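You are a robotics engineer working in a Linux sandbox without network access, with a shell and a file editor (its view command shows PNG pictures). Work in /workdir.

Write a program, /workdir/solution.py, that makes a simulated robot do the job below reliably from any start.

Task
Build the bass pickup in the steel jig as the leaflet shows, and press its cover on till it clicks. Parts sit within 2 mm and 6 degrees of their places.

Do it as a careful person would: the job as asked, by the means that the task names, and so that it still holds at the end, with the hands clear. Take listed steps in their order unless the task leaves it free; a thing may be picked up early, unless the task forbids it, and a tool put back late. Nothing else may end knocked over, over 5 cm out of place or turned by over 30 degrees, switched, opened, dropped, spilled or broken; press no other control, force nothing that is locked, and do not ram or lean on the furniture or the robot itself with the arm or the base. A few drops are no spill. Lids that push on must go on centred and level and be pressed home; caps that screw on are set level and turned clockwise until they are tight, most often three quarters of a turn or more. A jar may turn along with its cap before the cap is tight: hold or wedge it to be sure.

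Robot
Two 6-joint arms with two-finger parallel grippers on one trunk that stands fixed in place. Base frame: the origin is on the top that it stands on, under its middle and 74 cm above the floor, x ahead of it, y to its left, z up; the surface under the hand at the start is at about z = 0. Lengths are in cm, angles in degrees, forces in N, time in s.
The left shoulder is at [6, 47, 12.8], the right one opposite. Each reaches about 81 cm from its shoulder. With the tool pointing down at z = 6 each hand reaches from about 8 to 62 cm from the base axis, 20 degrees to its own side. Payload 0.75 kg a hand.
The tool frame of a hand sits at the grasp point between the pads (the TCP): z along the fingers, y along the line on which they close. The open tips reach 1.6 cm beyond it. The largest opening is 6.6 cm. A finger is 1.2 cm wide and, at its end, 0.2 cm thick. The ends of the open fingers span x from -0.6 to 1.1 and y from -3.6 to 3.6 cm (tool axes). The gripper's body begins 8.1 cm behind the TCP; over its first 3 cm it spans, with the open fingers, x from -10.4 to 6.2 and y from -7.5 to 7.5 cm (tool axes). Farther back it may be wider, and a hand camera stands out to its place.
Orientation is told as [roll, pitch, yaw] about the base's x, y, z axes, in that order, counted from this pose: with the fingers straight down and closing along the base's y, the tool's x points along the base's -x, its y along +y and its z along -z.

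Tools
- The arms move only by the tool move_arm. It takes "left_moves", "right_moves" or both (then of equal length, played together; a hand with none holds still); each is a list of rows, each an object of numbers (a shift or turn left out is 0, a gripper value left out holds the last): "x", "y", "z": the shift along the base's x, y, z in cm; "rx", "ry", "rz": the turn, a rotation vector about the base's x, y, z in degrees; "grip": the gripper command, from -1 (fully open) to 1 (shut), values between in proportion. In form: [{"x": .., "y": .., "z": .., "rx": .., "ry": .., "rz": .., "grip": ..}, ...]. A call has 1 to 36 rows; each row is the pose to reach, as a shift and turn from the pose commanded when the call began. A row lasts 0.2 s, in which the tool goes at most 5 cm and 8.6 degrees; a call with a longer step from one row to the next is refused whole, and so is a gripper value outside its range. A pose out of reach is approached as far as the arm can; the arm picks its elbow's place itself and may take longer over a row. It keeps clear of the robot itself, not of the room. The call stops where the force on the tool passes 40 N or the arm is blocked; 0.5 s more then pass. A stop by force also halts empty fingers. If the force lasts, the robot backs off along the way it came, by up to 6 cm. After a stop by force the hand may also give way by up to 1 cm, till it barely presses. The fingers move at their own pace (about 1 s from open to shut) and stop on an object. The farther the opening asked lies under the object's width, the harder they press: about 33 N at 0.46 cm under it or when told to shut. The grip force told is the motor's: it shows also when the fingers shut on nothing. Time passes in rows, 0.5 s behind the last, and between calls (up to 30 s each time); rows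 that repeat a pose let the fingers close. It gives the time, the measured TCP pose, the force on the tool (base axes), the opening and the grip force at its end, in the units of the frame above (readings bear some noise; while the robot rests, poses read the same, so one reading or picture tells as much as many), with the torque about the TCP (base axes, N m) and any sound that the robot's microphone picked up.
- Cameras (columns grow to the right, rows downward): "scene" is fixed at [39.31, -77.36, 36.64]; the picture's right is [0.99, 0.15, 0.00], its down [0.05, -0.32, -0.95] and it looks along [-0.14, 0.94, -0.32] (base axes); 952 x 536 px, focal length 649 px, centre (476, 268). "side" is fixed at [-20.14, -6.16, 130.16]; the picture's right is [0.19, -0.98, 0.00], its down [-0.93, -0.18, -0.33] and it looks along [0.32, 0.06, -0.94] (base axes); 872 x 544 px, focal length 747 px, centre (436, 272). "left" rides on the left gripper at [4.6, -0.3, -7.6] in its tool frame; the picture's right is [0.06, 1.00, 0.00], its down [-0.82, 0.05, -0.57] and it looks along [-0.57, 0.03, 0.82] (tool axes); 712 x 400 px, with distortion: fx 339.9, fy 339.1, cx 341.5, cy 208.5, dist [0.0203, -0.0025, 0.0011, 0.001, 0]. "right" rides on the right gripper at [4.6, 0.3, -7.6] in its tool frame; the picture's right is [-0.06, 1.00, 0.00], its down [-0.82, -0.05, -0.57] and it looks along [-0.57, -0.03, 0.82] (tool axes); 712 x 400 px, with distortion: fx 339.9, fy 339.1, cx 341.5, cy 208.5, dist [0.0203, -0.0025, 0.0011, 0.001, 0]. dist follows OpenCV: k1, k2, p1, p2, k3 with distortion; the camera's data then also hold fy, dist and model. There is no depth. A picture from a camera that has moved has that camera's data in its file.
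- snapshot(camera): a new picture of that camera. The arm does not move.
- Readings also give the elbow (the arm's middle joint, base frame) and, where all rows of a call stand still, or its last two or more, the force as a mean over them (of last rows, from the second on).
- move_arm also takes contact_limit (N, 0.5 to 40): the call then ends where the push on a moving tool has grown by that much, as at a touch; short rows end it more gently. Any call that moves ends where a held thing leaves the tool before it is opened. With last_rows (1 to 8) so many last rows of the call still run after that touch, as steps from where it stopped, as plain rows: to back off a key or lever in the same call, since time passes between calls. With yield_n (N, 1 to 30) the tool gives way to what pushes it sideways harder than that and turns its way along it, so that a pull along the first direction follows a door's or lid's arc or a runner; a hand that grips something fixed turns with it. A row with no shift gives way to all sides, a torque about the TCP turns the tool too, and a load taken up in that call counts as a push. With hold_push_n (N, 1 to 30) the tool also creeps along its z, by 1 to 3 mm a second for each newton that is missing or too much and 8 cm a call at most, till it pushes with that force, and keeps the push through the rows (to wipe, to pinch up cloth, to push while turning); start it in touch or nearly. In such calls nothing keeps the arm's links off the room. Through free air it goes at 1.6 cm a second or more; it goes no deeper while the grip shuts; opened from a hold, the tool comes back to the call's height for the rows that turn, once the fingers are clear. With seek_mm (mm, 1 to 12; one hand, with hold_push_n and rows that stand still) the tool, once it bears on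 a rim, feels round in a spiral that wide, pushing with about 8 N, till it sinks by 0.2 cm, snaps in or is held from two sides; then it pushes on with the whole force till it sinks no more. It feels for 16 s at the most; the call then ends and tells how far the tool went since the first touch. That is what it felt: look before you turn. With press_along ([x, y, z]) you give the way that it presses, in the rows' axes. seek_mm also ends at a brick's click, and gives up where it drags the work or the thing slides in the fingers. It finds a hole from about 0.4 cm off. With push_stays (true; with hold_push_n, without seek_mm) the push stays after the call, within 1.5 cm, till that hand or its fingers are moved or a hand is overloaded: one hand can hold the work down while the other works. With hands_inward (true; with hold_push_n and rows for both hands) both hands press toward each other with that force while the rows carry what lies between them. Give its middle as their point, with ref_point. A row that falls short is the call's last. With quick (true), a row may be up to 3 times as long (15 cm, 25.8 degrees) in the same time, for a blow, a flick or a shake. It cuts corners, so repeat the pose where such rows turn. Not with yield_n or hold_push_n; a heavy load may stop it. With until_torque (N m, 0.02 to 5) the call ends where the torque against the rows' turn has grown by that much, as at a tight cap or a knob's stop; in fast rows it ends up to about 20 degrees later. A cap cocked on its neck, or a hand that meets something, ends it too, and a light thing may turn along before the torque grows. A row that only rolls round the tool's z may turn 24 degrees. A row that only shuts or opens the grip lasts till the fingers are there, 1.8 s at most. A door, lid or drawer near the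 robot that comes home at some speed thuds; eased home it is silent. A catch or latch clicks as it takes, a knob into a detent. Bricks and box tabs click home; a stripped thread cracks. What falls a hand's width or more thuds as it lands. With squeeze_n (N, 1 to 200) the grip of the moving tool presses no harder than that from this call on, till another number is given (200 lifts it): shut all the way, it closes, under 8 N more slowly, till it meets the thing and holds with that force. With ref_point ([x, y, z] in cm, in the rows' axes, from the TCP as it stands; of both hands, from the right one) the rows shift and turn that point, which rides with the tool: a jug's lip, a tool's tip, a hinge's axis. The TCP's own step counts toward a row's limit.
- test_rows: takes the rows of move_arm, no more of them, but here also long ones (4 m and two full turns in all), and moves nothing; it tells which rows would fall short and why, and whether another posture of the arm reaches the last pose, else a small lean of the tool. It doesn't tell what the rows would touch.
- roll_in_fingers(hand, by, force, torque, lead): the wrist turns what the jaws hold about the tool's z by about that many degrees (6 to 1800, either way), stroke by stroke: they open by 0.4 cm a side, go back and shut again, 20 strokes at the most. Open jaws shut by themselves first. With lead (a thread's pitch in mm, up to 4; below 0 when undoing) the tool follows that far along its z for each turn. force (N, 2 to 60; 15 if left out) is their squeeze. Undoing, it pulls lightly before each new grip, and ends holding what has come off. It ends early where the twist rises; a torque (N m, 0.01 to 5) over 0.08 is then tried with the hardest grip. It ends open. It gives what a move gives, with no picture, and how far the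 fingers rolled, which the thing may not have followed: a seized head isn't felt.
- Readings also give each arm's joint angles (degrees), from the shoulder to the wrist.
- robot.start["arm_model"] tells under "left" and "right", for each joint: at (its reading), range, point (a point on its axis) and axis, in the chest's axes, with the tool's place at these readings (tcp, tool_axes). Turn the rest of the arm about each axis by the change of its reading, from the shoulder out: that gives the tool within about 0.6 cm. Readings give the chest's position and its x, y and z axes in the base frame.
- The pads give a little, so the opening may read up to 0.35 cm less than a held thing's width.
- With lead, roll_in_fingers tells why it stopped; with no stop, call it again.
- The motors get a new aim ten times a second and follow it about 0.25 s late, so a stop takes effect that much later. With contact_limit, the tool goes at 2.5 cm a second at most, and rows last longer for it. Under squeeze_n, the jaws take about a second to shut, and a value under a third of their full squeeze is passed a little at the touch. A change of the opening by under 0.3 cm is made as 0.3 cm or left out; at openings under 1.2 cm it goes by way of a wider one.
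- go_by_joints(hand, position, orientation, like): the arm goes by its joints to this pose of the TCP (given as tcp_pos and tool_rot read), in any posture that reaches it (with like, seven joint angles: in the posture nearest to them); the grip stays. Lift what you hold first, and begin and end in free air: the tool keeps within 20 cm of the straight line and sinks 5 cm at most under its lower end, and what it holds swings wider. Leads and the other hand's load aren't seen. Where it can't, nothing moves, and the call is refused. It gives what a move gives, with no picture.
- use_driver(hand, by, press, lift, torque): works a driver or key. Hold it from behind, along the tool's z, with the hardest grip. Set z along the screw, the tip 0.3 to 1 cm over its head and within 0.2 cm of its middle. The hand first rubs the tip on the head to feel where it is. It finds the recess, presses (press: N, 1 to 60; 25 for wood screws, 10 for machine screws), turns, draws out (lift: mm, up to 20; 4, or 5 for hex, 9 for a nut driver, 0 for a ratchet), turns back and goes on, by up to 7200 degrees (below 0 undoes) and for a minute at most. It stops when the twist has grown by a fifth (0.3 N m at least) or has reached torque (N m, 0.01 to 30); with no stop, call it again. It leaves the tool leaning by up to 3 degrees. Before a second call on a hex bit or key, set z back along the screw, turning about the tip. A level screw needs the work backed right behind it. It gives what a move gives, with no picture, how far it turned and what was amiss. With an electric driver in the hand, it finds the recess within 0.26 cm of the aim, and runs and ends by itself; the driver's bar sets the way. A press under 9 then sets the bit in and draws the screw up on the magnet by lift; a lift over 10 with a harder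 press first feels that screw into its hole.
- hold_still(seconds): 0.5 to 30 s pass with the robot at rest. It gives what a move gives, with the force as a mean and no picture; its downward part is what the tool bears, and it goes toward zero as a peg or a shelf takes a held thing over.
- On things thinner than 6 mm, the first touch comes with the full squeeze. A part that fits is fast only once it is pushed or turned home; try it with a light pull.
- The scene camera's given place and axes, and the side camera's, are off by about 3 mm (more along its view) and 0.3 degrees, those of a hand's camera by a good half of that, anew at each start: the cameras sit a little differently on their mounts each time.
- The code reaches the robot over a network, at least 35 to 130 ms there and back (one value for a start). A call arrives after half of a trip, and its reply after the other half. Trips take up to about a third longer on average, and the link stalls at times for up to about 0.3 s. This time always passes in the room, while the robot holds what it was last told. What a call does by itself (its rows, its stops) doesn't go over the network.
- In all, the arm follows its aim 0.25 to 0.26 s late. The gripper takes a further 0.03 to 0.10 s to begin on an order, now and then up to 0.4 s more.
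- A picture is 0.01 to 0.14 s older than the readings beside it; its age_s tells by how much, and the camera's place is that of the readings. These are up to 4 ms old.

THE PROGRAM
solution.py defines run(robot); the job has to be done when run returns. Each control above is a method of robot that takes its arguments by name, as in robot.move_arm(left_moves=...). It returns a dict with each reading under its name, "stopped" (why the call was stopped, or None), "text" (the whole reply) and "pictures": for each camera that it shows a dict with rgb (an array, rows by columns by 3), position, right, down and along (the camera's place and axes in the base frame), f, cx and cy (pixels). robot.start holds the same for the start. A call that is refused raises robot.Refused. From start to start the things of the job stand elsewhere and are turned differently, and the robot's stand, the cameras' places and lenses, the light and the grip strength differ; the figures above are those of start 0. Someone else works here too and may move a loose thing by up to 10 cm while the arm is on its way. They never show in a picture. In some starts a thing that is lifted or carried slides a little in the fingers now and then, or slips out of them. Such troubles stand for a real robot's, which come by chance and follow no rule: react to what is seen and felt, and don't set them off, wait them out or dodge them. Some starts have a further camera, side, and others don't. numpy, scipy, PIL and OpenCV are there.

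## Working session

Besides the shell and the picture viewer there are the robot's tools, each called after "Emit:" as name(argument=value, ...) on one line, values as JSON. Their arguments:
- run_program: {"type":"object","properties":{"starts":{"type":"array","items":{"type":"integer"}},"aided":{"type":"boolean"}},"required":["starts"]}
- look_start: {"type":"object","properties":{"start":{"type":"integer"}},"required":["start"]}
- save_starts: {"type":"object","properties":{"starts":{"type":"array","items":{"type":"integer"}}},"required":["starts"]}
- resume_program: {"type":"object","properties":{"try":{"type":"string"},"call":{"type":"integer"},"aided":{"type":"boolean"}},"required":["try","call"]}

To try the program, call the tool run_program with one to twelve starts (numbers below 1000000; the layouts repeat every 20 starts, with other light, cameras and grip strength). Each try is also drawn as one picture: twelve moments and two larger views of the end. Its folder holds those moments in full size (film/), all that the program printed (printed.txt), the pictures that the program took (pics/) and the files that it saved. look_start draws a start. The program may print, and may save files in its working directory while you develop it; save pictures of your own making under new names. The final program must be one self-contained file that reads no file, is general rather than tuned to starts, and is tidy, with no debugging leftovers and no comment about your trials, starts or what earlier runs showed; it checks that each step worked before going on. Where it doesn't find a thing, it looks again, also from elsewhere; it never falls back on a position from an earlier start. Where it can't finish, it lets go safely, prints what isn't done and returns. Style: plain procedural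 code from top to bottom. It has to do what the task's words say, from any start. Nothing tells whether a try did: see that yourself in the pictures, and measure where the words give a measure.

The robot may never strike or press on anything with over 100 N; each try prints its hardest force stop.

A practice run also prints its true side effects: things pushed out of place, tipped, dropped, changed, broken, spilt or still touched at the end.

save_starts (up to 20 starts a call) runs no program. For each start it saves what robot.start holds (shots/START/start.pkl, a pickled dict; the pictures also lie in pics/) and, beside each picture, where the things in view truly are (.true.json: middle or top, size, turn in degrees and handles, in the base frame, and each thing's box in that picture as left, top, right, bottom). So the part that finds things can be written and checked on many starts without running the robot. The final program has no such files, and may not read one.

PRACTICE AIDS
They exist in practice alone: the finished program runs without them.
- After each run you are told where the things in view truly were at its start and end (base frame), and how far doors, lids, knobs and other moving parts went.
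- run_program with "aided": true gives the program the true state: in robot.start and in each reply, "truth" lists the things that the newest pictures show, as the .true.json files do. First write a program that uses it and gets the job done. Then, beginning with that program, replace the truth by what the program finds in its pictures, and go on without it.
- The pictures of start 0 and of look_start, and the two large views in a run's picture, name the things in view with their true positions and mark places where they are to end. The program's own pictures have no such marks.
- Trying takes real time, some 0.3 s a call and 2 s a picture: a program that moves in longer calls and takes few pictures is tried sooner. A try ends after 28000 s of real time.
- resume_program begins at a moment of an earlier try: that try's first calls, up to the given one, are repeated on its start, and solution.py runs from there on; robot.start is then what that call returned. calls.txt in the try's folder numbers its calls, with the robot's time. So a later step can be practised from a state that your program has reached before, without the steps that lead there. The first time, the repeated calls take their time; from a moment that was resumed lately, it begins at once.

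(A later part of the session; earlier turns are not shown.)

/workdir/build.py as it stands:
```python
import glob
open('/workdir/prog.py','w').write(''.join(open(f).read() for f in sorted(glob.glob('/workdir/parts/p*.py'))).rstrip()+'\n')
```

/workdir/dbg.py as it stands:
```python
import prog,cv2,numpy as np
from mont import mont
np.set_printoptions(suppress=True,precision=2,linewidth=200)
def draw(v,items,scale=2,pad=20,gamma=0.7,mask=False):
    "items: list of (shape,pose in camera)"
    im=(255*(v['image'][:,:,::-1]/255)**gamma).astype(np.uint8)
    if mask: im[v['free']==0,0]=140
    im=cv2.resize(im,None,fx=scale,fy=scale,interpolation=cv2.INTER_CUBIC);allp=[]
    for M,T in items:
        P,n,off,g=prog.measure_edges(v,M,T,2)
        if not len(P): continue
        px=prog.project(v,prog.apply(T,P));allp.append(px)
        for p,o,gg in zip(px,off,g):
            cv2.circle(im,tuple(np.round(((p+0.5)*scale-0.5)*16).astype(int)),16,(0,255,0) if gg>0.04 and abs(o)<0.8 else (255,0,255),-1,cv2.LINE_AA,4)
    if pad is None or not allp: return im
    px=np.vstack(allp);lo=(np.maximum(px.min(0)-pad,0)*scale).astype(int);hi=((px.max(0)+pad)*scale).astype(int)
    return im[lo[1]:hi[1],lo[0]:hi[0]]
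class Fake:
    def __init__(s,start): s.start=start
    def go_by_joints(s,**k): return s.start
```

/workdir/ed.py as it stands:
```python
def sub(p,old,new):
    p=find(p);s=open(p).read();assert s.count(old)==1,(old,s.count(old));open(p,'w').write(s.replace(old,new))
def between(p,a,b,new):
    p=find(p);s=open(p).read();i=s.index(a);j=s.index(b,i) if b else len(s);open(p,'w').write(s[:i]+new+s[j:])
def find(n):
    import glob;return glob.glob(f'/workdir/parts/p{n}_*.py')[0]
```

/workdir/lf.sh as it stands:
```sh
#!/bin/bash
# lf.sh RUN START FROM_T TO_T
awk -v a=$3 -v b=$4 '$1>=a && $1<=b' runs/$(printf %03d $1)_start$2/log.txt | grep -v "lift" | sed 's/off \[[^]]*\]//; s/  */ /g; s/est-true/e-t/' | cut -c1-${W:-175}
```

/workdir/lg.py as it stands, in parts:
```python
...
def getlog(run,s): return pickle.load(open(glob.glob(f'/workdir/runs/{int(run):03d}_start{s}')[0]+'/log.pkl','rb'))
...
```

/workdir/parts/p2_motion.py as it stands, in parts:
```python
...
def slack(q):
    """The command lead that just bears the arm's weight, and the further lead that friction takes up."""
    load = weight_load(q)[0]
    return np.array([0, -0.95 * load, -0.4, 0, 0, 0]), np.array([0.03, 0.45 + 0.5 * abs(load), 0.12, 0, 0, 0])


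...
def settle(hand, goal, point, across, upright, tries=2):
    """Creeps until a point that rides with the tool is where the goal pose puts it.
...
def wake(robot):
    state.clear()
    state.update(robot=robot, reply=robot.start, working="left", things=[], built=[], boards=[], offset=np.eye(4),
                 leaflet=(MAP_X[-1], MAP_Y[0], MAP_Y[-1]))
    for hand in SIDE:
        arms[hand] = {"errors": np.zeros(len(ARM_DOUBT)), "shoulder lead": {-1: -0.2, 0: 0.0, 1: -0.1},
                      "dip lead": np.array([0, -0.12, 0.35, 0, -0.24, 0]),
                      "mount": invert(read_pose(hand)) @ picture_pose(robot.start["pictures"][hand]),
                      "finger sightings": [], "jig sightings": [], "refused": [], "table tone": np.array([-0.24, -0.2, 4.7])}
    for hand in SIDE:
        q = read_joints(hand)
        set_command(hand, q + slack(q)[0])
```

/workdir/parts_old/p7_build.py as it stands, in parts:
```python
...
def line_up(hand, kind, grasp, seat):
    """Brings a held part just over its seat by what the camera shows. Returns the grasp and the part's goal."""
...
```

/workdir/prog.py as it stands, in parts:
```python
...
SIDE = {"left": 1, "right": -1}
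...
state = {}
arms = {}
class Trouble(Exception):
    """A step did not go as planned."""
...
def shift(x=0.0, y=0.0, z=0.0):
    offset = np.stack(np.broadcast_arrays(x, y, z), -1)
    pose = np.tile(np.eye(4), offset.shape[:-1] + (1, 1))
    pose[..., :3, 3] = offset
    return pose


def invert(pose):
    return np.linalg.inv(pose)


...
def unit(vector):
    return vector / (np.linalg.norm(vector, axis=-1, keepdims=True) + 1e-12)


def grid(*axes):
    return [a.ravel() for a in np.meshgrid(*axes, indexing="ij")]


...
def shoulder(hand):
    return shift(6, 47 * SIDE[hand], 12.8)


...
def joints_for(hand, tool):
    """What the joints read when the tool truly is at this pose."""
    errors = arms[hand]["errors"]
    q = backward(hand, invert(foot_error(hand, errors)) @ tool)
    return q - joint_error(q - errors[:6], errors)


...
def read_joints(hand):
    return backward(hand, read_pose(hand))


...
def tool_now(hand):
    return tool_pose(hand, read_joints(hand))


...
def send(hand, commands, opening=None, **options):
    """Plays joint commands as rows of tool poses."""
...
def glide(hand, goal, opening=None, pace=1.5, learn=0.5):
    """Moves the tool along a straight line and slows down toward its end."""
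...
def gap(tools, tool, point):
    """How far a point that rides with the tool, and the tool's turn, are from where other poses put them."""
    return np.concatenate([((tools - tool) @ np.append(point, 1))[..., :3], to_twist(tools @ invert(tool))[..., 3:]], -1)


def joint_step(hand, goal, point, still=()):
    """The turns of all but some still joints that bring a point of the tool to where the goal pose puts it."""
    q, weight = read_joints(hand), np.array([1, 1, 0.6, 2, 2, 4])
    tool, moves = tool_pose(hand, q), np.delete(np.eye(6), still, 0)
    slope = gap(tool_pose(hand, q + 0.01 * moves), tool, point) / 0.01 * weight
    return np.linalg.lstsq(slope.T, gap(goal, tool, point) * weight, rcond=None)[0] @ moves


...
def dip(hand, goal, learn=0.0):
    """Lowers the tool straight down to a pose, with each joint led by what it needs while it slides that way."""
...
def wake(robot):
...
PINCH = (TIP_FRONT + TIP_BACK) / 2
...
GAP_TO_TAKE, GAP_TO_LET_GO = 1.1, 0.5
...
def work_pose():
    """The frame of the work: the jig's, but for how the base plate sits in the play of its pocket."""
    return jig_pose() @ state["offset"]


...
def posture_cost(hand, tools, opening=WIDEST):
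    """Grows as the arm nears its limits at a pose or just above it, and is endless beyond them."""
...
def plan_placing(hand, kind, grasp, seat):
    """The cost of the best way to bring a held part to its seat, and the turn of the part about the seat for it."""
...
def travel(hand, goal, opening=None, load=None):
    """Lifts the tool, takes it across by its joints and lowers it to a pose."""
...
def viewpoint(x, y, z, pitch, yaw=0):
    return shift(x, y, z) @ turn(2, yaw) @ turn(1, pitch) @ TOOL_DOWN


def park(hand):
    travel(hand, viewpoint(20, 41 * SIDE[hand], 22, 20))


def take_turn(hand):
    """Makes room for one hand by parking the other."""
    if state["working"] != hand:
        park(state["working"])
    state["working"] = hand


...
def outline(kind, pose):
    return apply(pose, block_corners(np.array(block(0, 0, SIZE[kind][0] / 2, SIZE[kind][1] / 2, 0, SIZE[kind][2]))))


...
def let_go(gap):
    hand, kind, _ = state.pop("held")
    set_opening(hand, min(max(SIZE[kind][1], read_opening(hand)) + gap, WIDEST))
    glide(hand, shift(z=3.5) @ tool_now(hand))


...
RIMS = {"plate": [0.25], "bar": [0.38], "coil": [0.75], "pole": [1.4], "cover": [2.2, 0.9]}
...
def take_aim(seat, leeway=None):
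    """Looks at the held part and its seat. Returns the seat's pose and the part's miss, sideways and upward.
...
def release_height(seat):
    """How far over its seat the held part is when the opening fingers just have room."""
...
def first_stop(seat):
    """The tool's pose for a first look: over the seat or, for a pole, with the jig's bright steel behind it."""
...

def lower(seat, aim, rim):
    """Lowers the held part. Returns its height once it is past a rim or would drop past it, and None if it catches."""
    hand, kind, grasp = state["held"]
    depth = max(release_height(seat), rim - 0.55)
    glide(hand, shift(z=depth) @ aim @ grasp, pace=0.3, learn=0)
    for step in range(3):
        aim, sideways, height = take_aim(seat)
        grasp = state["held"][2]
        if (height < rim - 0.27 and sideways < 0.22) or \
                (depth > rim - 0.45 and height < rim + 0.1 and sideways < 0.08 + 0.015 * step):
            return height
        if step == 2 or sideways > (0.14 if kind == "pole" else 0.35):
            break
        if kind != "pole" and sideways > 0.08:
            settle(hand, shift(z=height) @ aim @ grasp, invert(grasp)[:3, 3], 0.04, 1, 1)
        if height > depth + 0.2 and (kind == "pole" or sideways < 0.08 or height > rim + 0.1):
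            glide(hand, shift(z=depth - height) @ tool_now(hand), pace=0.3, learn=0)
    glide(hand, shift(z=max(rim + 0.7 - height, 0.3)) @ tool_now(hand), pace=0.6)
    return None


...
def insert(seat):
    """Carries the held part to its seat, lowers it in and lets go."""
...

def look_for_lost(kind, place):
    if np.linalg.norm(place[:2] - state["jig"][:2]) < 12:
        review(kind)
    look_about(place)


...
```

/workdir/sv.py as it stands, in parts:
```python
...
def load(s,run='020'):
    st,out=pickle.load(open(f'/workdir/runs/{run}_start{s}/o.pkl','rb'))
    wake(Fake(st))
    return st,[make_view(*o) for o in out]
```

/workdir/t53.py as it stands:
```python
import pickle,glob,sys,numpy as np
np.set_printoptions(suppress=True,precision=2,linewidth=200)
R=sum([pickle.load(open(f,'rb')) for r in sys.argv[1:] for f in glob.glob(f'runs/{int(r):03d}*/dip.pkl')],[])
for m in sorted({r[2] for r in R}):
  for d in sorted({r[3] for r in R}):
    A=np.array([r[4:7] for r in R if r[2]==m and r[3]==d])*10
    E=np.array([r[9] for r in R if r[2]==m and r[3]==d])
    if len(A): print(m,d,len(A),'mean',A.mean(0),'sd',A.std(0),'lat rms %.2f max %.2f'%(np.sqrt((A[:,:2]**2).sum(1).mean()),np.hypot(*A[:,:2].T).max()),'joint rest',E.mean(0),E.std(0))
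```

```bash
cd /workdir; python3 t53.py 38;  python3 - <<'EOF'
import pickle,glob,sys,numpy as np
np.set_printoptions(suppress=True,precision=2,linewidth=200)
for s in (0,5):
  R=pickle.load(open(f'runs/038_start{s}/dip.pkl','rb'))
  for k in range(0,len(R),24):
    B=R[k:k+24];A=np.array([r[4:7] for r in B if r[2]!='K'])*10;K=np.array([r[4:7] for r in B if r[2]=='K'])*10
    print(s,B[0][0][0],B[0][7][:3].round(),'K',K.mean(0),'LM',A.mean(0),A.std(0),'lead',np.mean([r[12]-[0,__import__('prog').slack(r[7])[1][1],0,0,0,0] for r in B],0))
EOF
```

```text
K 0 128 mean [-0.04 -0.   -0.11] sd [0.5  0.64 0.74] lat rms 0.81 max 2.14 joint rest [-0.   -0.   -0.02  0.    0.01 -0.  ] [0.07 0.14 0.27 0.11 0.26 0.15]
L 0.45 128 mean [-0.08 -0.05 -0.2 ] sd [0.51 0.56 0.8 ] lat rms 0.76 max 1.83 joint rest [-0.01 -0.02  0.01  0.01 -0.03 -0.02] [0.07 0.11 0.2  0.11 0.21 0.16]
M 0.45 128 mean [ 0.06 -0.01 -0.03] sd [0.42 0.48 0.7 ] lat rms 0.64 max 1.46 joint rest [-0.01 -0.03  0.05  0.02 -0.04 -0.04] [0.06 0.11 0.18 0.11 0.19 0.17]
0 r [64. 41. 55.] K [-0.02 -0.07 -0.09] LM [ 0.15 -0.14 -0.13] [0.24 0.36 0.51] lead [ 0.   -0.12  0.38  0.1  -0.11 -0.13]
0 r [72. 29. 77.] K [ 0.12  0.05 -0.05] LM [ 0.06  0.02 -0.06] [0.44 0.33 0.61] lead [-0.01 -0.22  0.55  0.02 -0.26  0.02]
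0 r [64. 42. 55.] K [-0.28  0.08 -0.49] LM [-0.07  0.11 -0.33] [0.62 0.21 0.94] lead [-0.03 -0.23  0.53  0.09 -0.28 -0.08]
0 r [69. 35. 66.] K [0.3  0.04 0.34] LM [0.2  0.02 0.09] [0.34 0.27 0.68] lead [ 0.02 -0.26  0.67 -0.01 -0.33  0.07]
0 l [66. 23. 86.] K [-0.05 -0.13 -0.13] LM [ 0.22 -0.01  0.07] [0.34 0.41 0.25] lead [-0.03 -0.11  0.4   0.01 -0.14 -0.09]
0 l [ 53.  14. 100.] K [0.   0.25 0.1 ] LM [0.16 0.19 0.04] [0.28 0.4  0.38] lead [ 0.01 -0.16  0.52  0.05 -0.3  -0.18]
0 l [ 66.   4. 114.] K [0.04 0.14 0.03] LM [ 0.22  0.05 -0.07] [0.3  0.3  0.45] lead [ 0.   -0.15  0.54  0.14 -0.35 -0.08]
0 l [62. 35. 67.] K [-0.09 -0.38 -0.34] LM [-0.08 -0.4   0.04] [0.49 0.59 0.56] lead [-0.05 -0.12  0.32  0.13 -0.13 -0.09]
5 r [64. 41. 56.] K [ 0.01 -0.15 -0.41] LM [-0.19 -0.01 -0.28] [0.45 0.73 0.44] lead [ 0.05 -0.15  0.35  0.06 -0.1  -0.11]
5 r [72. 29. 77.] K [-0.33  0.1   0.16] LM [-0.38 -0.13 -0.3 ] [0.57 0.67 1.19] lead [-0.01 -0.14  0.35  0.07 -0.15 -0.12]
5 r [64. 42. 55.] K [-0.55  0.21 -0.68] LM [-0.46  0.01 -1.1 ] [0.55 0.61 1.37] lead [-0.03 -0.09  0.08  0.09 -0.08 -0.07]
5 r [69. 35. 67.] K [ 0.14 -0.22 -0.2 ] LM [ 0.16 -0.05 -0.03] [0.42 0.73 0.84] lead [ 0.02 -0.04  0.2  -0.01 -0.02  0.09]
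5 l [67. 24. 85.] K [ 0.16 -0.04 -0.02] LM [-0.13 -0.05  0.03] [0.4  0.46 0.53] lead [-0.07 -0.16  0.54  0.09 -0.28 -0.08]
5 l [53. 14. 99.] K [-0.13  0.26  0.09] LM [0.2  0.09 0.36] [0.33 0.56 0.35] lead [-0.01 -0.13  0.57  0.17 -0.33 -0.12]
5 l [ 65.   4. 114.] K [ 0.18 -0.08  0.09] LM [ 0.13 -0.22  0.04] [0.26 0.44 0.4 ] lead [-0.02 -0.06  0.47  0.11 -0.16 -0.15]
5 l [62. 35. 67.] K [-0.1  -0.14 -0.19] LM [-0.39  0.05 -0.21] [0.35 0.53 0.55] lead [-0.04 -0.12  0.5   0.1  -0.27 -0.12]
```

```bash
cd /workdir; cat > x_dip.py <<'EOF'
import sys,pickle;sys.path.insert(0,'/workdir')
import numpy as np,prog
from prog import *
def dip2(hand, goal, learn, side):
    arm, depth = arms[hand], max(tool_now(hand)[2, 3] - goal[2, 3], 0)
    path = joints_for(hand, shift(z=np.linspace(depth, 0, int(depth / 0.25) + 2)) @ goal)
    sag, friction = slack(path[-1])
    arm["way"] = np.sign(path[-1] - read_joints(hand))
    lead = sag + friction * [1, 1, 1, 0, 0, 0] + arm["dip lead"]
    send(hand, [path[0]-side,path[0]-side,*path, path[-1]] + lead)
    arm["dip lead"] = np.clip(arm["dip lead"] + learn * np.clip(path[-1] - read_joints(hand), -0.4, 0.4), -0.8, 0.8)
def body(robot):
    wake(robot);rng=np.random.default_rng(1);out=[]
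    for h in SIDE: park(h)
    pt=PINCH+[0,0,1.25]
    for V,side in (('1',np.array([.2,0,0,0,0,0])),('2',np.array([.2,0,0.3,-.3,-0.3,0]))):
     for h,x,y in (('right',30,3),('right',20,3),('left',24,3),('left',30,10)):
        take_turn(h)
        for rep in range(8):
            pit,yaw=grid([8,16,24],np.arange(0,360,15));G=viewpoint(x+rng.uniform(-1,1),y+rng.uniform(-2,2),6,pit,yaw)@shift(*-PINCH);goal=G[(posture_cost(h,G)+((pit-8)/26)**2+.4*G[:,1,1]**2).argmin()]
            travel(h,shift(rng.uniform(-1,1),0,1.0)@goal) if rep==0 else glide(h,shift(rng.uniform(-1,1),0,1.0)@goal)
            glide(h,shift(z=0.8)@goal)
            for m,d,learn in (('K',0,0.3),('L',0.45,0)):
                g=goal=shift(*rng.normal(0,0.04,2)*(m=='L'),-d)@goal
                t0=tool_now(h);q0=read_joints(h);way=arms[h]['way'].copy();c=arms[h]['command'].copy();sag,fr=slack(q0)
                dip2(h,g,learn,side)
                e=-gap(g,tool_now(h),pt);r=unit(np.append(t0[:2,3]-shoulder(h)[:2,3],0));t=np.cross([0,0,1],r)
                out.append((h,x,m+V,d,e[:3]@r,e[:3]@t,e[2],q0,read_joints(h)-q0,joint_step(h,g,pt),way,c-q0-sag,arms[h]['command']-read_joints(h)-sag,arms[h]['dip lead'].copy()))
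    pickle.dump(out,open('dip.pkl','wb'))
EOF
```

```text
(no output)
```

Emit:
run_program(starts=[0,5], aided=true)

```text
start 0: the program ran to its end; ended at 593 s after 271 calls; force stops 0; side effects: none; picture: runs/039_start0/film.png
truly, at the start (base frame, cm): base plate middle [40.8, 23.5, 1.8], turned -90.0 degrees; ferrite bar middle [22.2, 23.5, 2.0], turned -90.0 degrees; wound coil middle [37.5, 13.8, 1.2], turned 6.0 degrees; ferrite bar middle [26.8, 23.5, 2.0], turned -90.0 degrees; wound coil middle [22.9, 32.6, 1.5], turned -70.0 degrees; pole piece middle [40.9, -21.9, 1.8], turned 163.0 degrees; pole piece middle [17.4, -20.8, 0.9], turned 127.0 degrees; pole piece middle [16.8, -24.7, 0.9], turned 5.0 degrees; pole piece middle [18.6, -32.4, 0.9], turned 89.0 degrees; pole piece middle [42.5, -15.5, 1.8], turned -98.0 degrees; pole piece middle [35.4, -20.3, 1.8], turned 56.0 degrees; pole piece middle [34.4, -25.7, 1.8], turned -50.0 degrees; pole piece middle [34.0, -13.7, 1.8], turned -93.0 degrees; pickup cover middle [42.7, -8.5, 2.0], turned -91.0 degrees; pole board middle [32.8, -17.5, 0.7], turned -90.0 degrees; steel pickup jig middle [30.0, 3.0, 1.0], turned -90.0 degrees
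truly, at the end (base frame, cm): base plate middle [40.8, 23.5, 1.8], turned -90.0 degrees; ferrite bar middle [22.2, 23.5, 2.0], turned -90.0 degrees; wound coil middle [37.5, 13.8, 1.2], turned 6.0 degrees; ferrite bar middle [26.8, 23.5, 2.0], turned -90.0 degrees; wound coil middle [22.9, 32.6, 1.5], turned -70.0 degrees; pole piece middle [40.9, -21.9, 1.8], turned 163.0 degrees; pole piece middle [17.4, -20.8, 0.9], turned 127.0 degrees; pole piece middle [16.8, -24.7, 0.9], turned 5.0 degrees; pole piece middle [18.6, -32.4, 0.9], turned 89.0 degrees; pole piece middle [42.5, -15.5, 1.8], turned -98.0 degrees; pole piece middle [35.4, -20.3, 1.8], turned 56.0 degrees; pole piece middle [34.4, -25.7, 1.8], turned -50.0 degrees; pole piece middle [34.0, -13.7, 1.8], turned -93.0 degrees; pickup cover middle [42.7, -8.5, 2.0], turned -91.0 degrees; steel pickup jig middle [30.0, 3.0, 1.0], turned -90.0 degrees; coil board middle [32.0, 23.5, 0.8], turned -90.0 degrees

start 5: the program ran to its end; ended at 577 s after 271 calls; force stops 0; side effects: none; picture: runs/039_start5/film.png
truly, at the start (base frame, cm): base plate middle [43.4, 25.0, 1.8], turned 34.0 degrees; ferrite bar middle [22.2, 18.5, 2.0], turned -90.0 degrees; wound coil middle [26.3, 11.1, 1.6], turned 150.0 degrees; ferrite bar middle [26.8, 18.5, 2.0], turned -90.0 degrees; wound coil middle [38.1, 13.3, 1.6], turned 95.0 degrees; pole piece middle [25.8, -31.7, 0.9], turned -94.0 degrees; pole piece middle [24.3, -29.0, 1.8], turned 68.0 degrees; pole piece middle [16.2, -30.3, 0.9], turned -176.0 degrees; pole piece middle [23.6, -35.3, 0.9], turned -5.0 degrees; pole piece middle [26.3, -13.0, 0.9], turned -123.0 degrees; pole piece middle [32.8, -17.7, 1.8], turned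 81.0 degrees; pole piece middle [33.5, -14.8, 1.8], turned 43.0 degrees; pole piece middle [31.4, -21.7, 1.8], turned -137.0 degrees; pickup cover middle [41.0, -27.8, 2.1], turned 0.0 degrees; steel pickup jig middle [30.0, -2.0, 1.0], turned -90.0 degrees; coil board middle [32.0, 18.5, 0.8], turned -90.0 degrees
truly, at the end (base frame, cm): base plate middle [43.4, 25.0, 1.8], turned 34.0 degrees; ferrite bar middle [22.2, 18.5, 2.0], turned -90.0 degrees; wound coil middle [26.3, 11.1, 1.6], turned 150.0 degrees; ferrite bar middle [26.8, 18.5, 2.0], turned -90.0 degrees; wound coil middle [38.1, 13.3, 1.6], turned 95.0 degrees; pole piece middle [25.8, -31.7, 0.9], turned -94.0 degrees; pole piece middle [24.3, -29.0, 1.8], turned 68.0 degrees; pole piece middle [16.2, -30.3, 0.9], turned -176.0 degrees; pole piece middle [23.6, -35.3, 0.9], turned -5.0 degrees; pole piece middle [26.3, -13.0, 0.9], turned -123.0 degrees; pole piece middle [32.8, -17.7, 1.8], turned 81.0 degrees; pole piece middle [33.5, -14.8, 1.8], turned 43.0 degrees; pole piece middle [31.4, -21.7, 1.8], turned -137.0 degrees; pickup cover middle [41.0, -27.8, 2.1], turned 0.0 degrees; coil board middle [32.0, 18.5, 0.8], turned -90.0 degrees; steel pickup jig middle [30.0, -2.0, 1.0], turned -90.0 degrees
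```

```bash
cd /workdir; python3 t53.py 39;  python3 - <<'EOF'
import pickle,glob,sys,numpy as np
np.set_printoptions(suppress=True,precision=2,linewidth=200)
for s in (0,5):
  R=pickle.load(open(f'runs/039_start{s}/dip.pkl','rb'))
  for k in range(0,len(R),16):
    B=R[k:k+16];A=np.array([r[4:7] for r in B])*10
    print(s,B[0][0][0],B[0][2],B[0][7][:3].round(),A.mean(0),A.std(0),'lead',np.mean([r[12]-[0,__import__('prog').slack(r[7])[1][1],0,0,0,0] for r in B],0))
EOF
```

```text
K1 0 64 mean [ 0.01 -0.05  0.02] sd [0.46 0.5  0.83] lat rms 0.68 max 1.33 joint rest [ 0.01  0.01 -0.01  0.01  0.01 -0.01] [0.07 0.13 0.24 0.11 0.25 0.15]
K2 0 64 mean [ 0.02  0.05 -0.  ] sd [0.47 0.53 0.58] lat rms 0.71 max 1.66 joint rest [-0.01 -0.01  0.01 -0.02 -0.01 -0.01] [0.06 0.14 0.25 0.12 0.24 0.15]
L1 0.45 64 mean [-0.07 -0.01 -0.08] sd [0.47 0.46 0.61] lat rms 0.66 max 1.84 joint rest [-0.   -0.02  0.03  0.03 -0.05 -0.  ] [0.07 0.11 0.17 0.12 0.2  0.16]
L2 0.45 64 mean [-0.09 -0.01 -0.19] sd [0.5  0.58 0.73] lat rms 0.77 max 2.82 joint rest [-0.02 -0.03  0.02 -0.01 -0.04  0.01] [0.06 0.11 0.18 0.13 0.18 0.15]
0 r K1 [64. 41. 55.] [-0.05 -0.23 -0.16] [0.46 0.41 0.96] lead [ 0.08 -0.13  0.35  0.08 -0.14 -0.01]
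0 r K1 [73. 32. 71.] [ 0.01 -0.07  0.24] [0.23 0.33 0.55] lead [ 0.1  -0.06  0.33  0.04 -0.11 -0.05]
0 l K1 [66. 19. 93.] [-0.08  0.28  0.04] [0.51 0.26 0.33] lead [ 0.13 -0.14  0.53 -0.02 -0.25 -0.08]
0 l K1 [ 53.  12. 103.] [ 0.01 -0.12 -0.12] [0.29 0.42 0.39] lead [ 0.05 -0.14  0.52  0.08 -0.29 -0.12]
0 r K2 [62. 36. 65.] [-0.04  0.19 -0.06] [0.31 0.31 0.66] lead [ 0.08 -0.12  0.39 -0.   -0.17 -0.09]
0 r K2 [73. 30. 75.] [0.02 0.03 0.17] [0.44 0.28 0.42] lead [ 0.05 -0.1   0.47  0.04 -0.24 -0.1 ]
0 l K2 [66. 24. 85.] [ 0.11 -0.28  0.06] [0.4  0.59 0.63] lead [ 0.03 -0.15  0.5  -0.03 -0.26 -0.12]
0 l K2 [ 54.  13. 101.] [ 0.02 -0.    0.09] [0.43 0.34 0.51] lead [ 0.04 -0.13  0.55 -0.04 -0.31 -0.17]
5 r K1 [64. 41. 55.] [-0.44 -0.27 -0.67] [0.54 0.5  0.88] lead [ 0.08 -0.09  0.15  0.06 -0.01 -0.14]
5 r K1 [73. 32. 71.] [ 0.17 -0.08  0.52] [0.39 0.61 0.75] lead [ 0.07 -0.09  0.35  0.11 -0.17 -0.15]
5 l K1 [66. 19. 92.] [ 0.13  0.28 -0.06] [0.48 0.3  0.43] lead [ 0.12 -0.21  0.6   0.01 -0.39  0.02]
5 l K1 [ 54.  12. 103.] [ 0.03 -0.03 -0.01] [0.49 0.53 0.7 ] lead [ 0.12 -0.13  0.55  0.02 -0.25 -0.02]
5 r K2 [62. 35. 65.] [-0.21  0.37 -0.24] [0.44 0.48 0.64] lead [ 0.11 -0.03  0.15 -0.09  0.01 -0.01]
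5 r K2 [73. 30. 75.] [-0.27  0.23 -0.5 ] [0.69 0.73 0.91] lead [ 0.02 -0.1   0.26 -0.02 -0.1  -0.09]
5 l K2 [66. 24. 85.] [-0.14 -0.23 -0.26] [0.4  0.72 0.57] lead [ 0.13 -0.13  0.53 -0.06 -0.25 -0.06]
5 l K2 [ 54.  13. 101.] [ 0.21 -0.18 -0.03] [0.51 0.44 0.6 ] lead [ 0.07 -0.19  0.63  0.02 -0.28 -0.2 ]
```

```bash
cd /workdir; cat > e5.py <<'EOF'
from ed import *
between(7,'def lower(','def look_for_lost','''def line_up(seat, rim, leeway):
    """Brings the held part to hover over a rim, by what the camera shows. Returns the seat's pose if that works."""
    hand, kind, _ = state["held"]
    aim, sideways, height = take_aim(seat, leeway)
    for step in range(3):
        grasp = state["held"][2]
        hover = shift(z=rim + 0.45) @ aim @ grasp
        if sideways > 0.5:
            glide(hand, shift(z=0.6) @ hover)
        if sideways > 0.5 or height > rim + 0.65:
            dip(hand, hover, 0.3 * (rim == RIMS[kind][0]))
        else:
            settle(hand, hover, invert(grasp)[:3, 3], 0.06, 0.22)
        aim, sideways, height = take_aim(seat)
        if sideways < 0.13 + 0.03 * step:
            return aim
        if sideways == np.inf:
            break
    glide(hand, shift(z=0.5) @ tool_now(hand))
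    return None


def lower(seat, aim, rim, depth):
    """Lowers the held part to a height over its seat. Returns the seat's pose unless it catches on the rim."""
    hand, kind, grasp = state["held"]
    dip(hand, shift(z=depth) @ aim @ grasp)
    for step in range(3):
        aim, sideways, height = take_aim(seat)
        grasp = state["held"][2]
        inside = height < min(rim - 0.27, depth + 0.4) and sideways < 0.22
        would_drop = depth > rim - 0.45 and height < rim + 0.1 and sideways < 0.08 + 0.015 * step
        if inside or would_drop:
            return aim
        if step == 2 or sideways > (0.14 if kind == "pole" else 0.35):
            break
        if kind != "pole" and sideways > 0.08:
            settle(hand, shift(z=height) @ aim @ grasp, invert(grasp)[:3, 3], 0.04, 1, 1)
        if height > depth + 0.2 and (kind == "pole" or sideways < 0.08 or height > rim + 0.1):
            glide(hand, shift(z=depth - height) @ tool_now(hand), pace=0.3, learn=0)
    glide(hand, shift(z=max(rim + 1.0 - height, 0.3)) @ tool_now(hand), pace=0.6)
    return None


def pass_rim(seat, rim):
    """Lowers the held part past a rim, and a pole on down its hole. Lifts it and aims anew where it catches."""
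    hand, kind, _ = state["held"]
    for attempt in range(5):
        if attempt and kind == "pole":
            glide(hand, first_stop(seat))
        aim = line_up(seat, rim, 0.05 if attempt else 0.2)
        lift = release_height(seat)
        if aim is not None:
            aim = lower(seat, aim, rim, max(lift, rim - 0.55))
        if aim is not None and kind == "pole" and lift < rim - 0.7:
            aim = lower(seat, aim, rim, lift)
        if aim is not None:
            return
    raise Trouble("the %s does not go into its seat" % kind)


def insert(seat):
    """Carries the held part to its seat, lowers it in and lets go."""
    hand, kind, grasp = state["held"]
    seat = seat @ plan_placing(hand, kind, grasp, work_pose() @ seat)[1]
    travel(hand, first_stop(seat), load=outline(kind, invert(grasp)))
    for rim in RIMS[kind]:
        pass_rim(seat, rim)
    let_go(GAP_TO_LET_GO)


''')
sub(2,'np.array([0, -0.12, 0.35, 0, -0.24, 0])','np.array([0, -0.14, 0.33, 0.07, -0.21, -0.08])')
EOF
python3 e5.py; python3 build.py; grep -h "lift" runs/03[23]*/log.txt | awk '{print $5}' | sort | uniq -c | tr '\n' ' '; grep -h "seated" runs/03[23]*/log.txt | grep -v None| awk '{$1="";$2="";print}' | grep bar | cut -c1-150; grep -n "sits badly" runs/03[23]*/log.txt
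```

```text
    120 0.00       8 0.04      28 0.08      41 0.12      70 0.16      43 0.20      72 0.24      42 0.28      27 0.32       6 0.36      14 0.40      10 0.44       5 0.48       2 0.52       3 0.56       3 0.60       1 0.68   v40 seated bar mm [ 0.3 -0.2 -1. ] deg [ 0.6 -1. -0.6] sh 0.91/186 | est-true [ 0.1 -0.1 -0.1] tilt 1/0
  v46 seated bar mm [-0.2 0.2 -0.7] deg [ 0.2 -0.1 -0.1] sh 0.85/248 | est-true [ 0.1 -0.1 -0.1] tilt 0/0
  v38 seated bar mm [-0.4 -0.1 -0.8] deg [ 0.3 -0.1 0.3] sh 0.97/211 | est-true [-0.2 0.1 -0.1] tilt 0/0
  v44 seated bar mm [-0. 0.4 -1.3] deg [-0.5 -0.9 -0.2] sh 1.00/69 | est-true [-0.1 0.2 -0.1] tilt 1/0
  v39 seated bar mm [-0.3 -0.4 -1. ] deg [-0.1 0.1 -0.2] sh 0.95/212 | est-true [ 0.2 -0. -0.1] tilt 0/0
  v46 seated bar mm [-0.1 0.1 -0.9] deg [-0.3 0.3 0.5] sh 1.00/50 | est-true [ 0.3 -0. -0.1] tilt 0/0
  v43 seated bar mm [ 0.2 0.1 -0.6] deg [-0.1 -0.8 -0. ] sh 0.97/236 | est-true [ 0.5 0.1 -0. ] tilt 1/0
  v50 seated bar mm [ 0.1 0.3 -0.4] deg [-0.2 -0. -0.1] sh 0.98/54 | est-true [ 0.5 0. -0. ] tilt 0/0
  v44 seated bar mm [-0.3 -0.2 -0.3] deg [ 0. -0.4 0.2] sh 0.99/213 | est-true [-0.3 0.1 -0. ] tilt 0/0
  v51 seated bar mm [-0.1 -0. -0.5] deg [-0.2 -0. -0.2] sh 0.92/195 | est-true [-0.3 0.1 -0. ] tilt 0/0
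  v36 seated bar mm [-0.4 -0.6 -0.5] deg [-0.2 0.2 0. ] sh 0.99/150 | est-true [-0.1 -0.1 -0. ] tilt 0/0
  v43 seated bar mm [ 0.1 0.4 -0.7] deg [-0.2 -0.3 0.1] sh 1.00/54 | est-true [-0.1 -0.2 -0. ] tilt 0/0
  v42 seated bar mm [ 0.1 -0.7 -0.4] deg [-0.3 -0.3 0. ] sh 0.92/231 | est-true [ 0.2 0. -0. ] tilt 0/0
  v48 seated bar mm [-0.2 0.1 -0.3] deg [-0. -0.1 0. ] sh 0.96/54 | est-true [ 0.2 -0. -0. ] tilt 0/0
  v35 seated bar mm [-0.2 -0. -0.4] deg [0.2 0.7 0. ] sh 0.96/54 | est-true [ 0.5 -0.3 -0. ] tilt 1/0
  v41 seated bar mm [-0.3 -0.1 -0.6] deg [-0. 0.9 -0. ] sh 0.84/281 | est-true [ 0.5 -0.3 -0. ] tilt 1/0
  v43 seated bar mm [-0.5 -0.4 -0.2] deg [-0.1 -1. 0.1] sh 0.94/232 | est-true [ 0.6 -0.3 -0. ] tilt 1/0
  v51 seated bar mm [ 0.4 0.4 -0.6] deg [ 0. -0.3 -0.1] sh 1.00/54 | est-true [ 0.5 -0.3 -0. ] tilt 0/0
  v42 seated bar mm [-0.1 -0.5 -0.4] deg [-0.2 -0.1 0.2] sh 0.95/236 | est-true [-0.2 -0.2 -0. ] tilt 0/0
  v48 seated bar mm [-0.2 -0. -0.7] deg [-0. -0.4 -0.2] sh 0.98/54 | est-true [-0.1 -0.2 -0. ] tilt 0/0
  v42 seated bar mm [-0.2 -0.3 -0.1] deg [ 0.2 -0.9 -0. ] sh 0.95/218 | est-true [ 0.1 -0.3 0. ] tilt 1/0
  v48 seated bar mm [-0.2 -0.1 -0.1] deg [-0.4 0.6 -0.2] sh 0.96/54 | est-true [ 0.1 -0.3 0. ] tilt 1/0
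  v38 seated bar mm [ 0.3 -0.4 -0.5] deg [-0.5 -0.5 0.1] sh 1.00/69 | est-true [-0.2 -0.3 -0. ] tilt 1/0
  v44 seated bar mm [0.9 0.2 0.6] deg [-0.4 4.6 -0.3] sh 1.00/54 | est-true [-0.1 -0.2 0.1] tilt 5/0
  v52 seated bar mm [ 0.2 -0.1 0.4] deg [ 0.1 1.1 -0.1] sh 0.98/50 | est-true [-0.1 -0.2 0.1] tilt 1/0
  v47 seated bar mm [-0.3 -0.1 -0.1] deg [-0.7 -0.1 0.3] sh 0.93/213 | est-true [-0.2 -0. 0. ] tilt 1/0
  v53 seated bar mm [-0.1 0.3 -0.4] deg [ 0.3 -0.1 0.1] sh 0.88/284 | est-true [-0.2 0. -0. ] tilt 0/0
  v36 seated bar mm [-0. -0.1 -0. ] deg [0.1 0.1 0.1] sh 0.99/214 | est-true [0.6 0. 0. ] tilt 0/0
  v43 seated bar mm [ 1.7 -0. 4.8] deg [-0.4 -5.7 0.1] sh 1.00/54 | est-true [0.6 0.1 0.5] tilt 6/0
  v35 seated bar mm [ 0. 0.1 -0.2] deg [ 0.4 -0.2 0. ] sh 0.93/245 | est-true [0. 0. 0.] tilt 0/0
  v41 seated bar mm [ 0. 0.4 -0.6] deg [-0.2 -0.7 0.1] sh 1.00/50 | est-true [ 0. 0. -0.] tilt 1/0
  v35 seated bar mm [-0.1 -0.2 -1.1] deg [-0.4 -0.7 -0.1] sh 1.00/150 | est-true [-0.2 0.1 -0.1] tilt 1/0
  v42 seated bar mm [ 0.6 0.3 -0.8] deg [-0.3 -0.3 -0.3] sh 1.00/69 | est-true [-0.2 0.1 -0.1] tilt 0/0
runs/033_start32/log.txt:59: 259 #136 v44 TROUBLE in inspect the bar sits badly
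runs/033_start35/log.txt:56: 270 #136 v43 TROUBLE in inspect the bar sits badly
```

```bash
cd /workdir; python3 lg.py 33 35 3:220:60:480:330 43 && cp tmp/v.png tmp/a.png; python3 lg.py 33 32 3:220:60:480:330 44; python3 -c "
import cv2,numpy as np
cv2.imwrite('tmp/v.png',np.hstack([cv2.imread('tmp/a.png')[:,:780],cv2.imread('tmp/v.png')[:,:780]]))"
```

```text
(no output)
```

View /workdir/tmp/v.png

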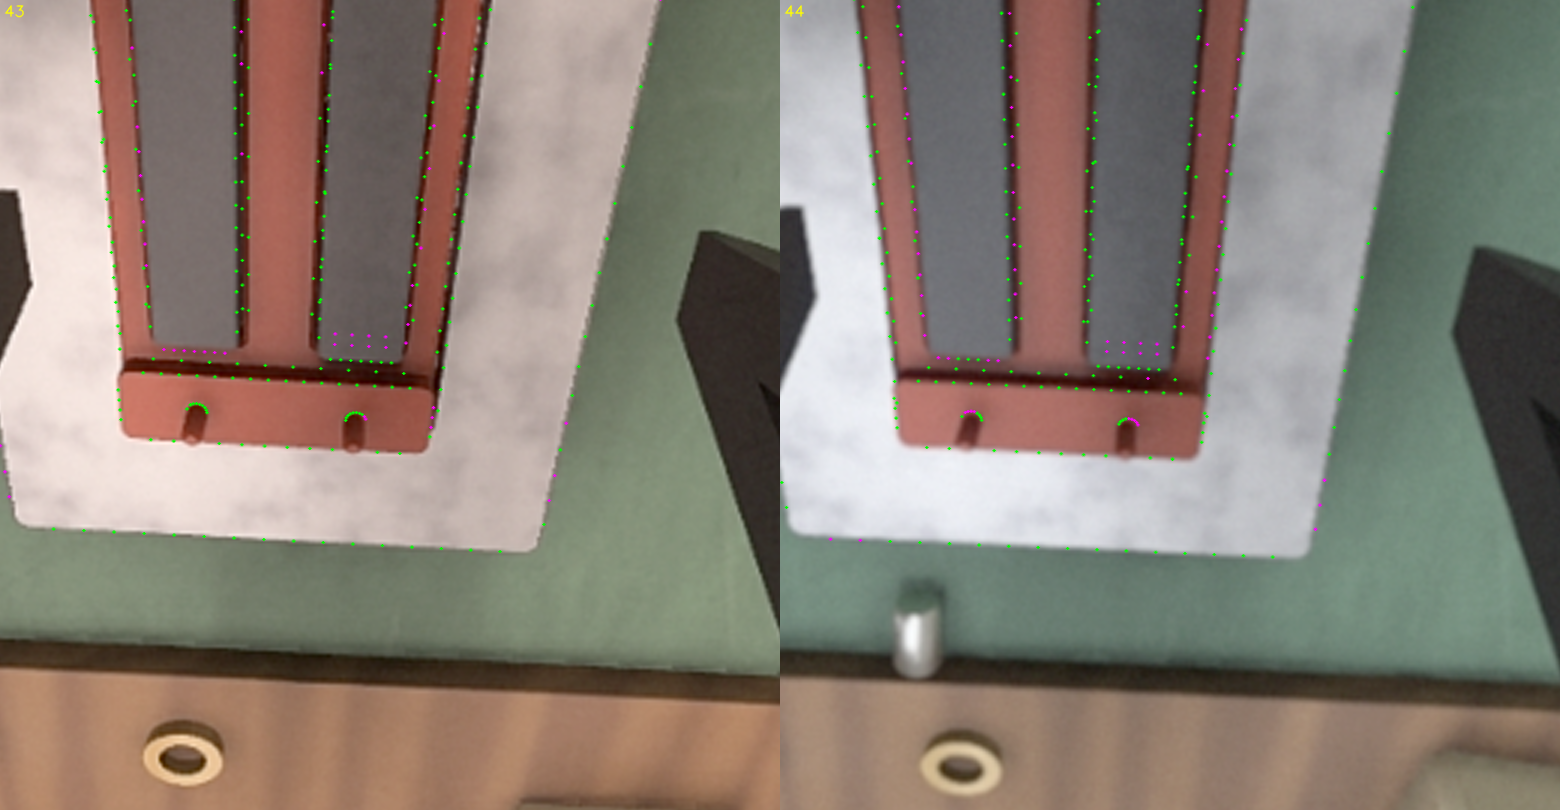

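```bash
cd /workdir; python3 lg.py 33 35 3:220:0:480:200 43 && cp tmp/v.png tmp/a.png; python3 lg.py 33 32 3:220:0:480:200 44; python3 -c "
import cv2,numpy as np
cv2.imwrite('tmp/v.png',np.hstack([cv2.imread('tmp/a.png')[:,:780],cv2.imread('tmp/v.png')[:,:780]]))
from lg import *
for s,k in ((35,43),(32,44),(32,52)):
    e=getlog(33,s)[k];T=e['truth'];T=T['things'] if isinstance(T,dict) else T
    print([t for t in T if 'bar' in t['name'] or 'plate' in t['name']])
"; ./lf.sh 33 35 240 272; ./lf.sh 33 32 235 260
```

```text
[{'name': 'base plate', 'centre': [25.0, 8.0, 2.6], 'size': [9.2, 4.6, 1.8], 'yaw': 90.0, 'tilt': 0, 'foot_top_z': [1.8, 3.5]}, {'name': 'ferrite bar', 'centre': [26.1, 8.0, 2.4], 'size': [6.0, 1.2, 0.8], 'yaw': -90.0, 'tilt': 0, 'foot_top_z': [2.0, 2.8]}, {'name': 'ferrite bar', 'centre': [23.8, 8.0, 2.4], 'size': [6.0, 1.2, 0.8], 'yaw': -90.0, 'tilt': 0, 'foot_top_z': [2.0, 2.8]}]
[{'name': 'base plate', 'centre': [25.0, 3.0, 2.6], 'size': [9.2, 4.6, 1.8], 'yaw': 90.0, 'tilt': 0, 'foot_top_z': [1.8, 3.5]}, {'name': 'ferrite bar', 'centre': [26.2, 3.0, 2.4], 'size': [6.0, 1.2, 0.8], 'yaw': 90.0, 'tilt': 0, 'foot_top_z': [2.0, 2.8]}, {'name': 'ferrite bar', 'centre': [23.9, 3.0, 2.4], 'size': [6.0, 1.2, 0.8], 'yaw': -90.0, 'tilt': 0, 'foot_top_z': [2.0, 2.8]}]
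[{'name': 'base plate', 'centre': [25.0, 2.9, 2.6], 'size': [9.2, 4.6, 1.8], 'yaw': 90.0, 'tilt': 0, 'foot_top_z': [1.8, 3.5]}, {'name': 'ferrite bar', 'centre': [26.2, 2.9, 2.4], 'size': [6.0, 1.2, 0.8], 'yaw': 90.0, 'tilt': 0, 'foot_top_z': [2.0, 2.8]}, {'name': 'ferrite bar', 'centre': [23.9, 3.0, 2.4], 'size': [6.0, 1.2, 0.8], 'yaw': -90.0, 'tilt': 0, 'foot_top_z': [2.0, 2.8]}]
 245 #120 v38 settle mm [-0.4 0.5 0.1] [0.3 0. 0.2]
 247 #121 v38 picked left w 1.09 pinch [0.05 0. 0.43] axis [ 0.01 0. -1. ] q [ 57. -12. 144. 1. 50. -31.]
 252 #123 v39 held mm [-0.1 -0.1 0.6] deg [-0.1 0.7 0.1] sh 0.99/39 pinch [0.06 0. 0.37] w 1.09
 252 #123 v39 aim side 0.12 h 1.35 work [ 0.1 -0.1 1. ] sh 0.95/91 | e-t [0.6 0. 0.2] tilt 1/0 F [1.3, -2.3, 0.6]
 257 #126 v39 settle mm [1. 0.2 0.6] [-0.3 -0.3 0.1]
 257 #127 v40 held mm [ 0.1 0.1 -0.2] deg [-0.1 -0.3 -0.2] sh 0.92/39 pinch [ 0.05 -0. 0.39] w 1.09
 257 #127 v40 aim side 0.10 h 0.64 work [0.6 0. 1.1] sh 0.92/97 | e-t [0.5 0.1 0.1] tilt 0/0 F [-4.3, 8.0, -3.7]
 261 #129 v40 settle mm [-0. -0.7 -0.2] [-0.3 -0.2 -0. ]
 261 #130 v41 held mm [-0. -0.1 0.1] deg [0. 0.1 0.2] sh 0.87/39 pinch [0.05 0. 0.38] w 1.09
 261 #130 v41 aim side 0.07 h 0.74 work [0.7 0. 1.3] sh 0.91/98 | e-t [0.6 0. 0.1] tilt 0/0 F [4.3, -6.5, 2.4]
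 264 #132 v42 held mm [ 0.1 0. -0.3] deg [-0.3 -0.6 -0.3] sh 0.95/39 pinch [ 0.05 -0. 0.41] w 1.09
 264 #132 v42 aim side 0.04 h 0.11 work [0.8 0. 1.1] sh 0.90/105 | e-t [0.6 0.1 0.1] tilt 1/0 F [1.3, 0.4, -0.4]
 264 #132 v42 lowered 0.1051739664166238
 270 #136 v43 seated bar mm [ 1.7 -0. 4.8] deg [-0.4 -5.7 0.1] sh 1.00/54 | e-t [0.6 0.1 0.5] tilt 6/0
 270 #136 v43 TROUBLE in inspect the bar sits badly
 270 #136 v43 PART bar 1
 245 #126 v41 held mm [-0.1 0.1 0.6] deg [ 0.1 0.3 -0.2] sh 0.86/38 pinch [-0.06 -0.01 0.39] w 1.08
 245 #126 v41 aim side 0.31 h 1.53 work [ 0.1 -0.4 0.4] sh 0.86/148 | e-t [-0.2 -0.4 0.1] tilt 1/1 F [-0.7, 2.4, -1.8]
 250 #129 v41 settle mm [-0.1 -0.6 1.5] [-0.3 -0.3 -0.2]
 250 #130 v42 held mm [ 0.1 -0. 0.1] deg [ 0.3 -1. 0.2] sh 0.92/38 pinch [-0.06 -0. 0.39] w 1.08
 250 #130 v42 aim side 0.08 h 0.56 work [ 0.1 -0. 0.7] sh 0.80/146 | e-t [-0.1 -0.3 0.2] tilt 1/1 F [-2.2, 5.8, -3.6]
 252 #132 v43 held mm [ 0.1 -0. -0.5] deg [ 0.1 0. -0. ] sh 0.92/39 pinch [-0.07 -0. 0.44] w 1.08
 252 #132 v43 aim side 0.04 h 0.23 work [-0.2 -0.3 0.5] sh 0.76/147 | e-t [-0.1 -0.4 0.1] tilt 0/1 F [-2.5, 2.8, 0.5]
 252 #132 v43 lowered 0.2289669209519154
 259 #136 v44 seated bar mm [0.9 0.2 0.6] deg [-0.4 4.6 -0.3] sh 1.00/54 | e-t [-0.1 -0.2 0.1] tilt 5/0
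 259 #136 v44 TROUBLE in inspect the bar sits badly
 259 #136 v44 PART bar 1
```

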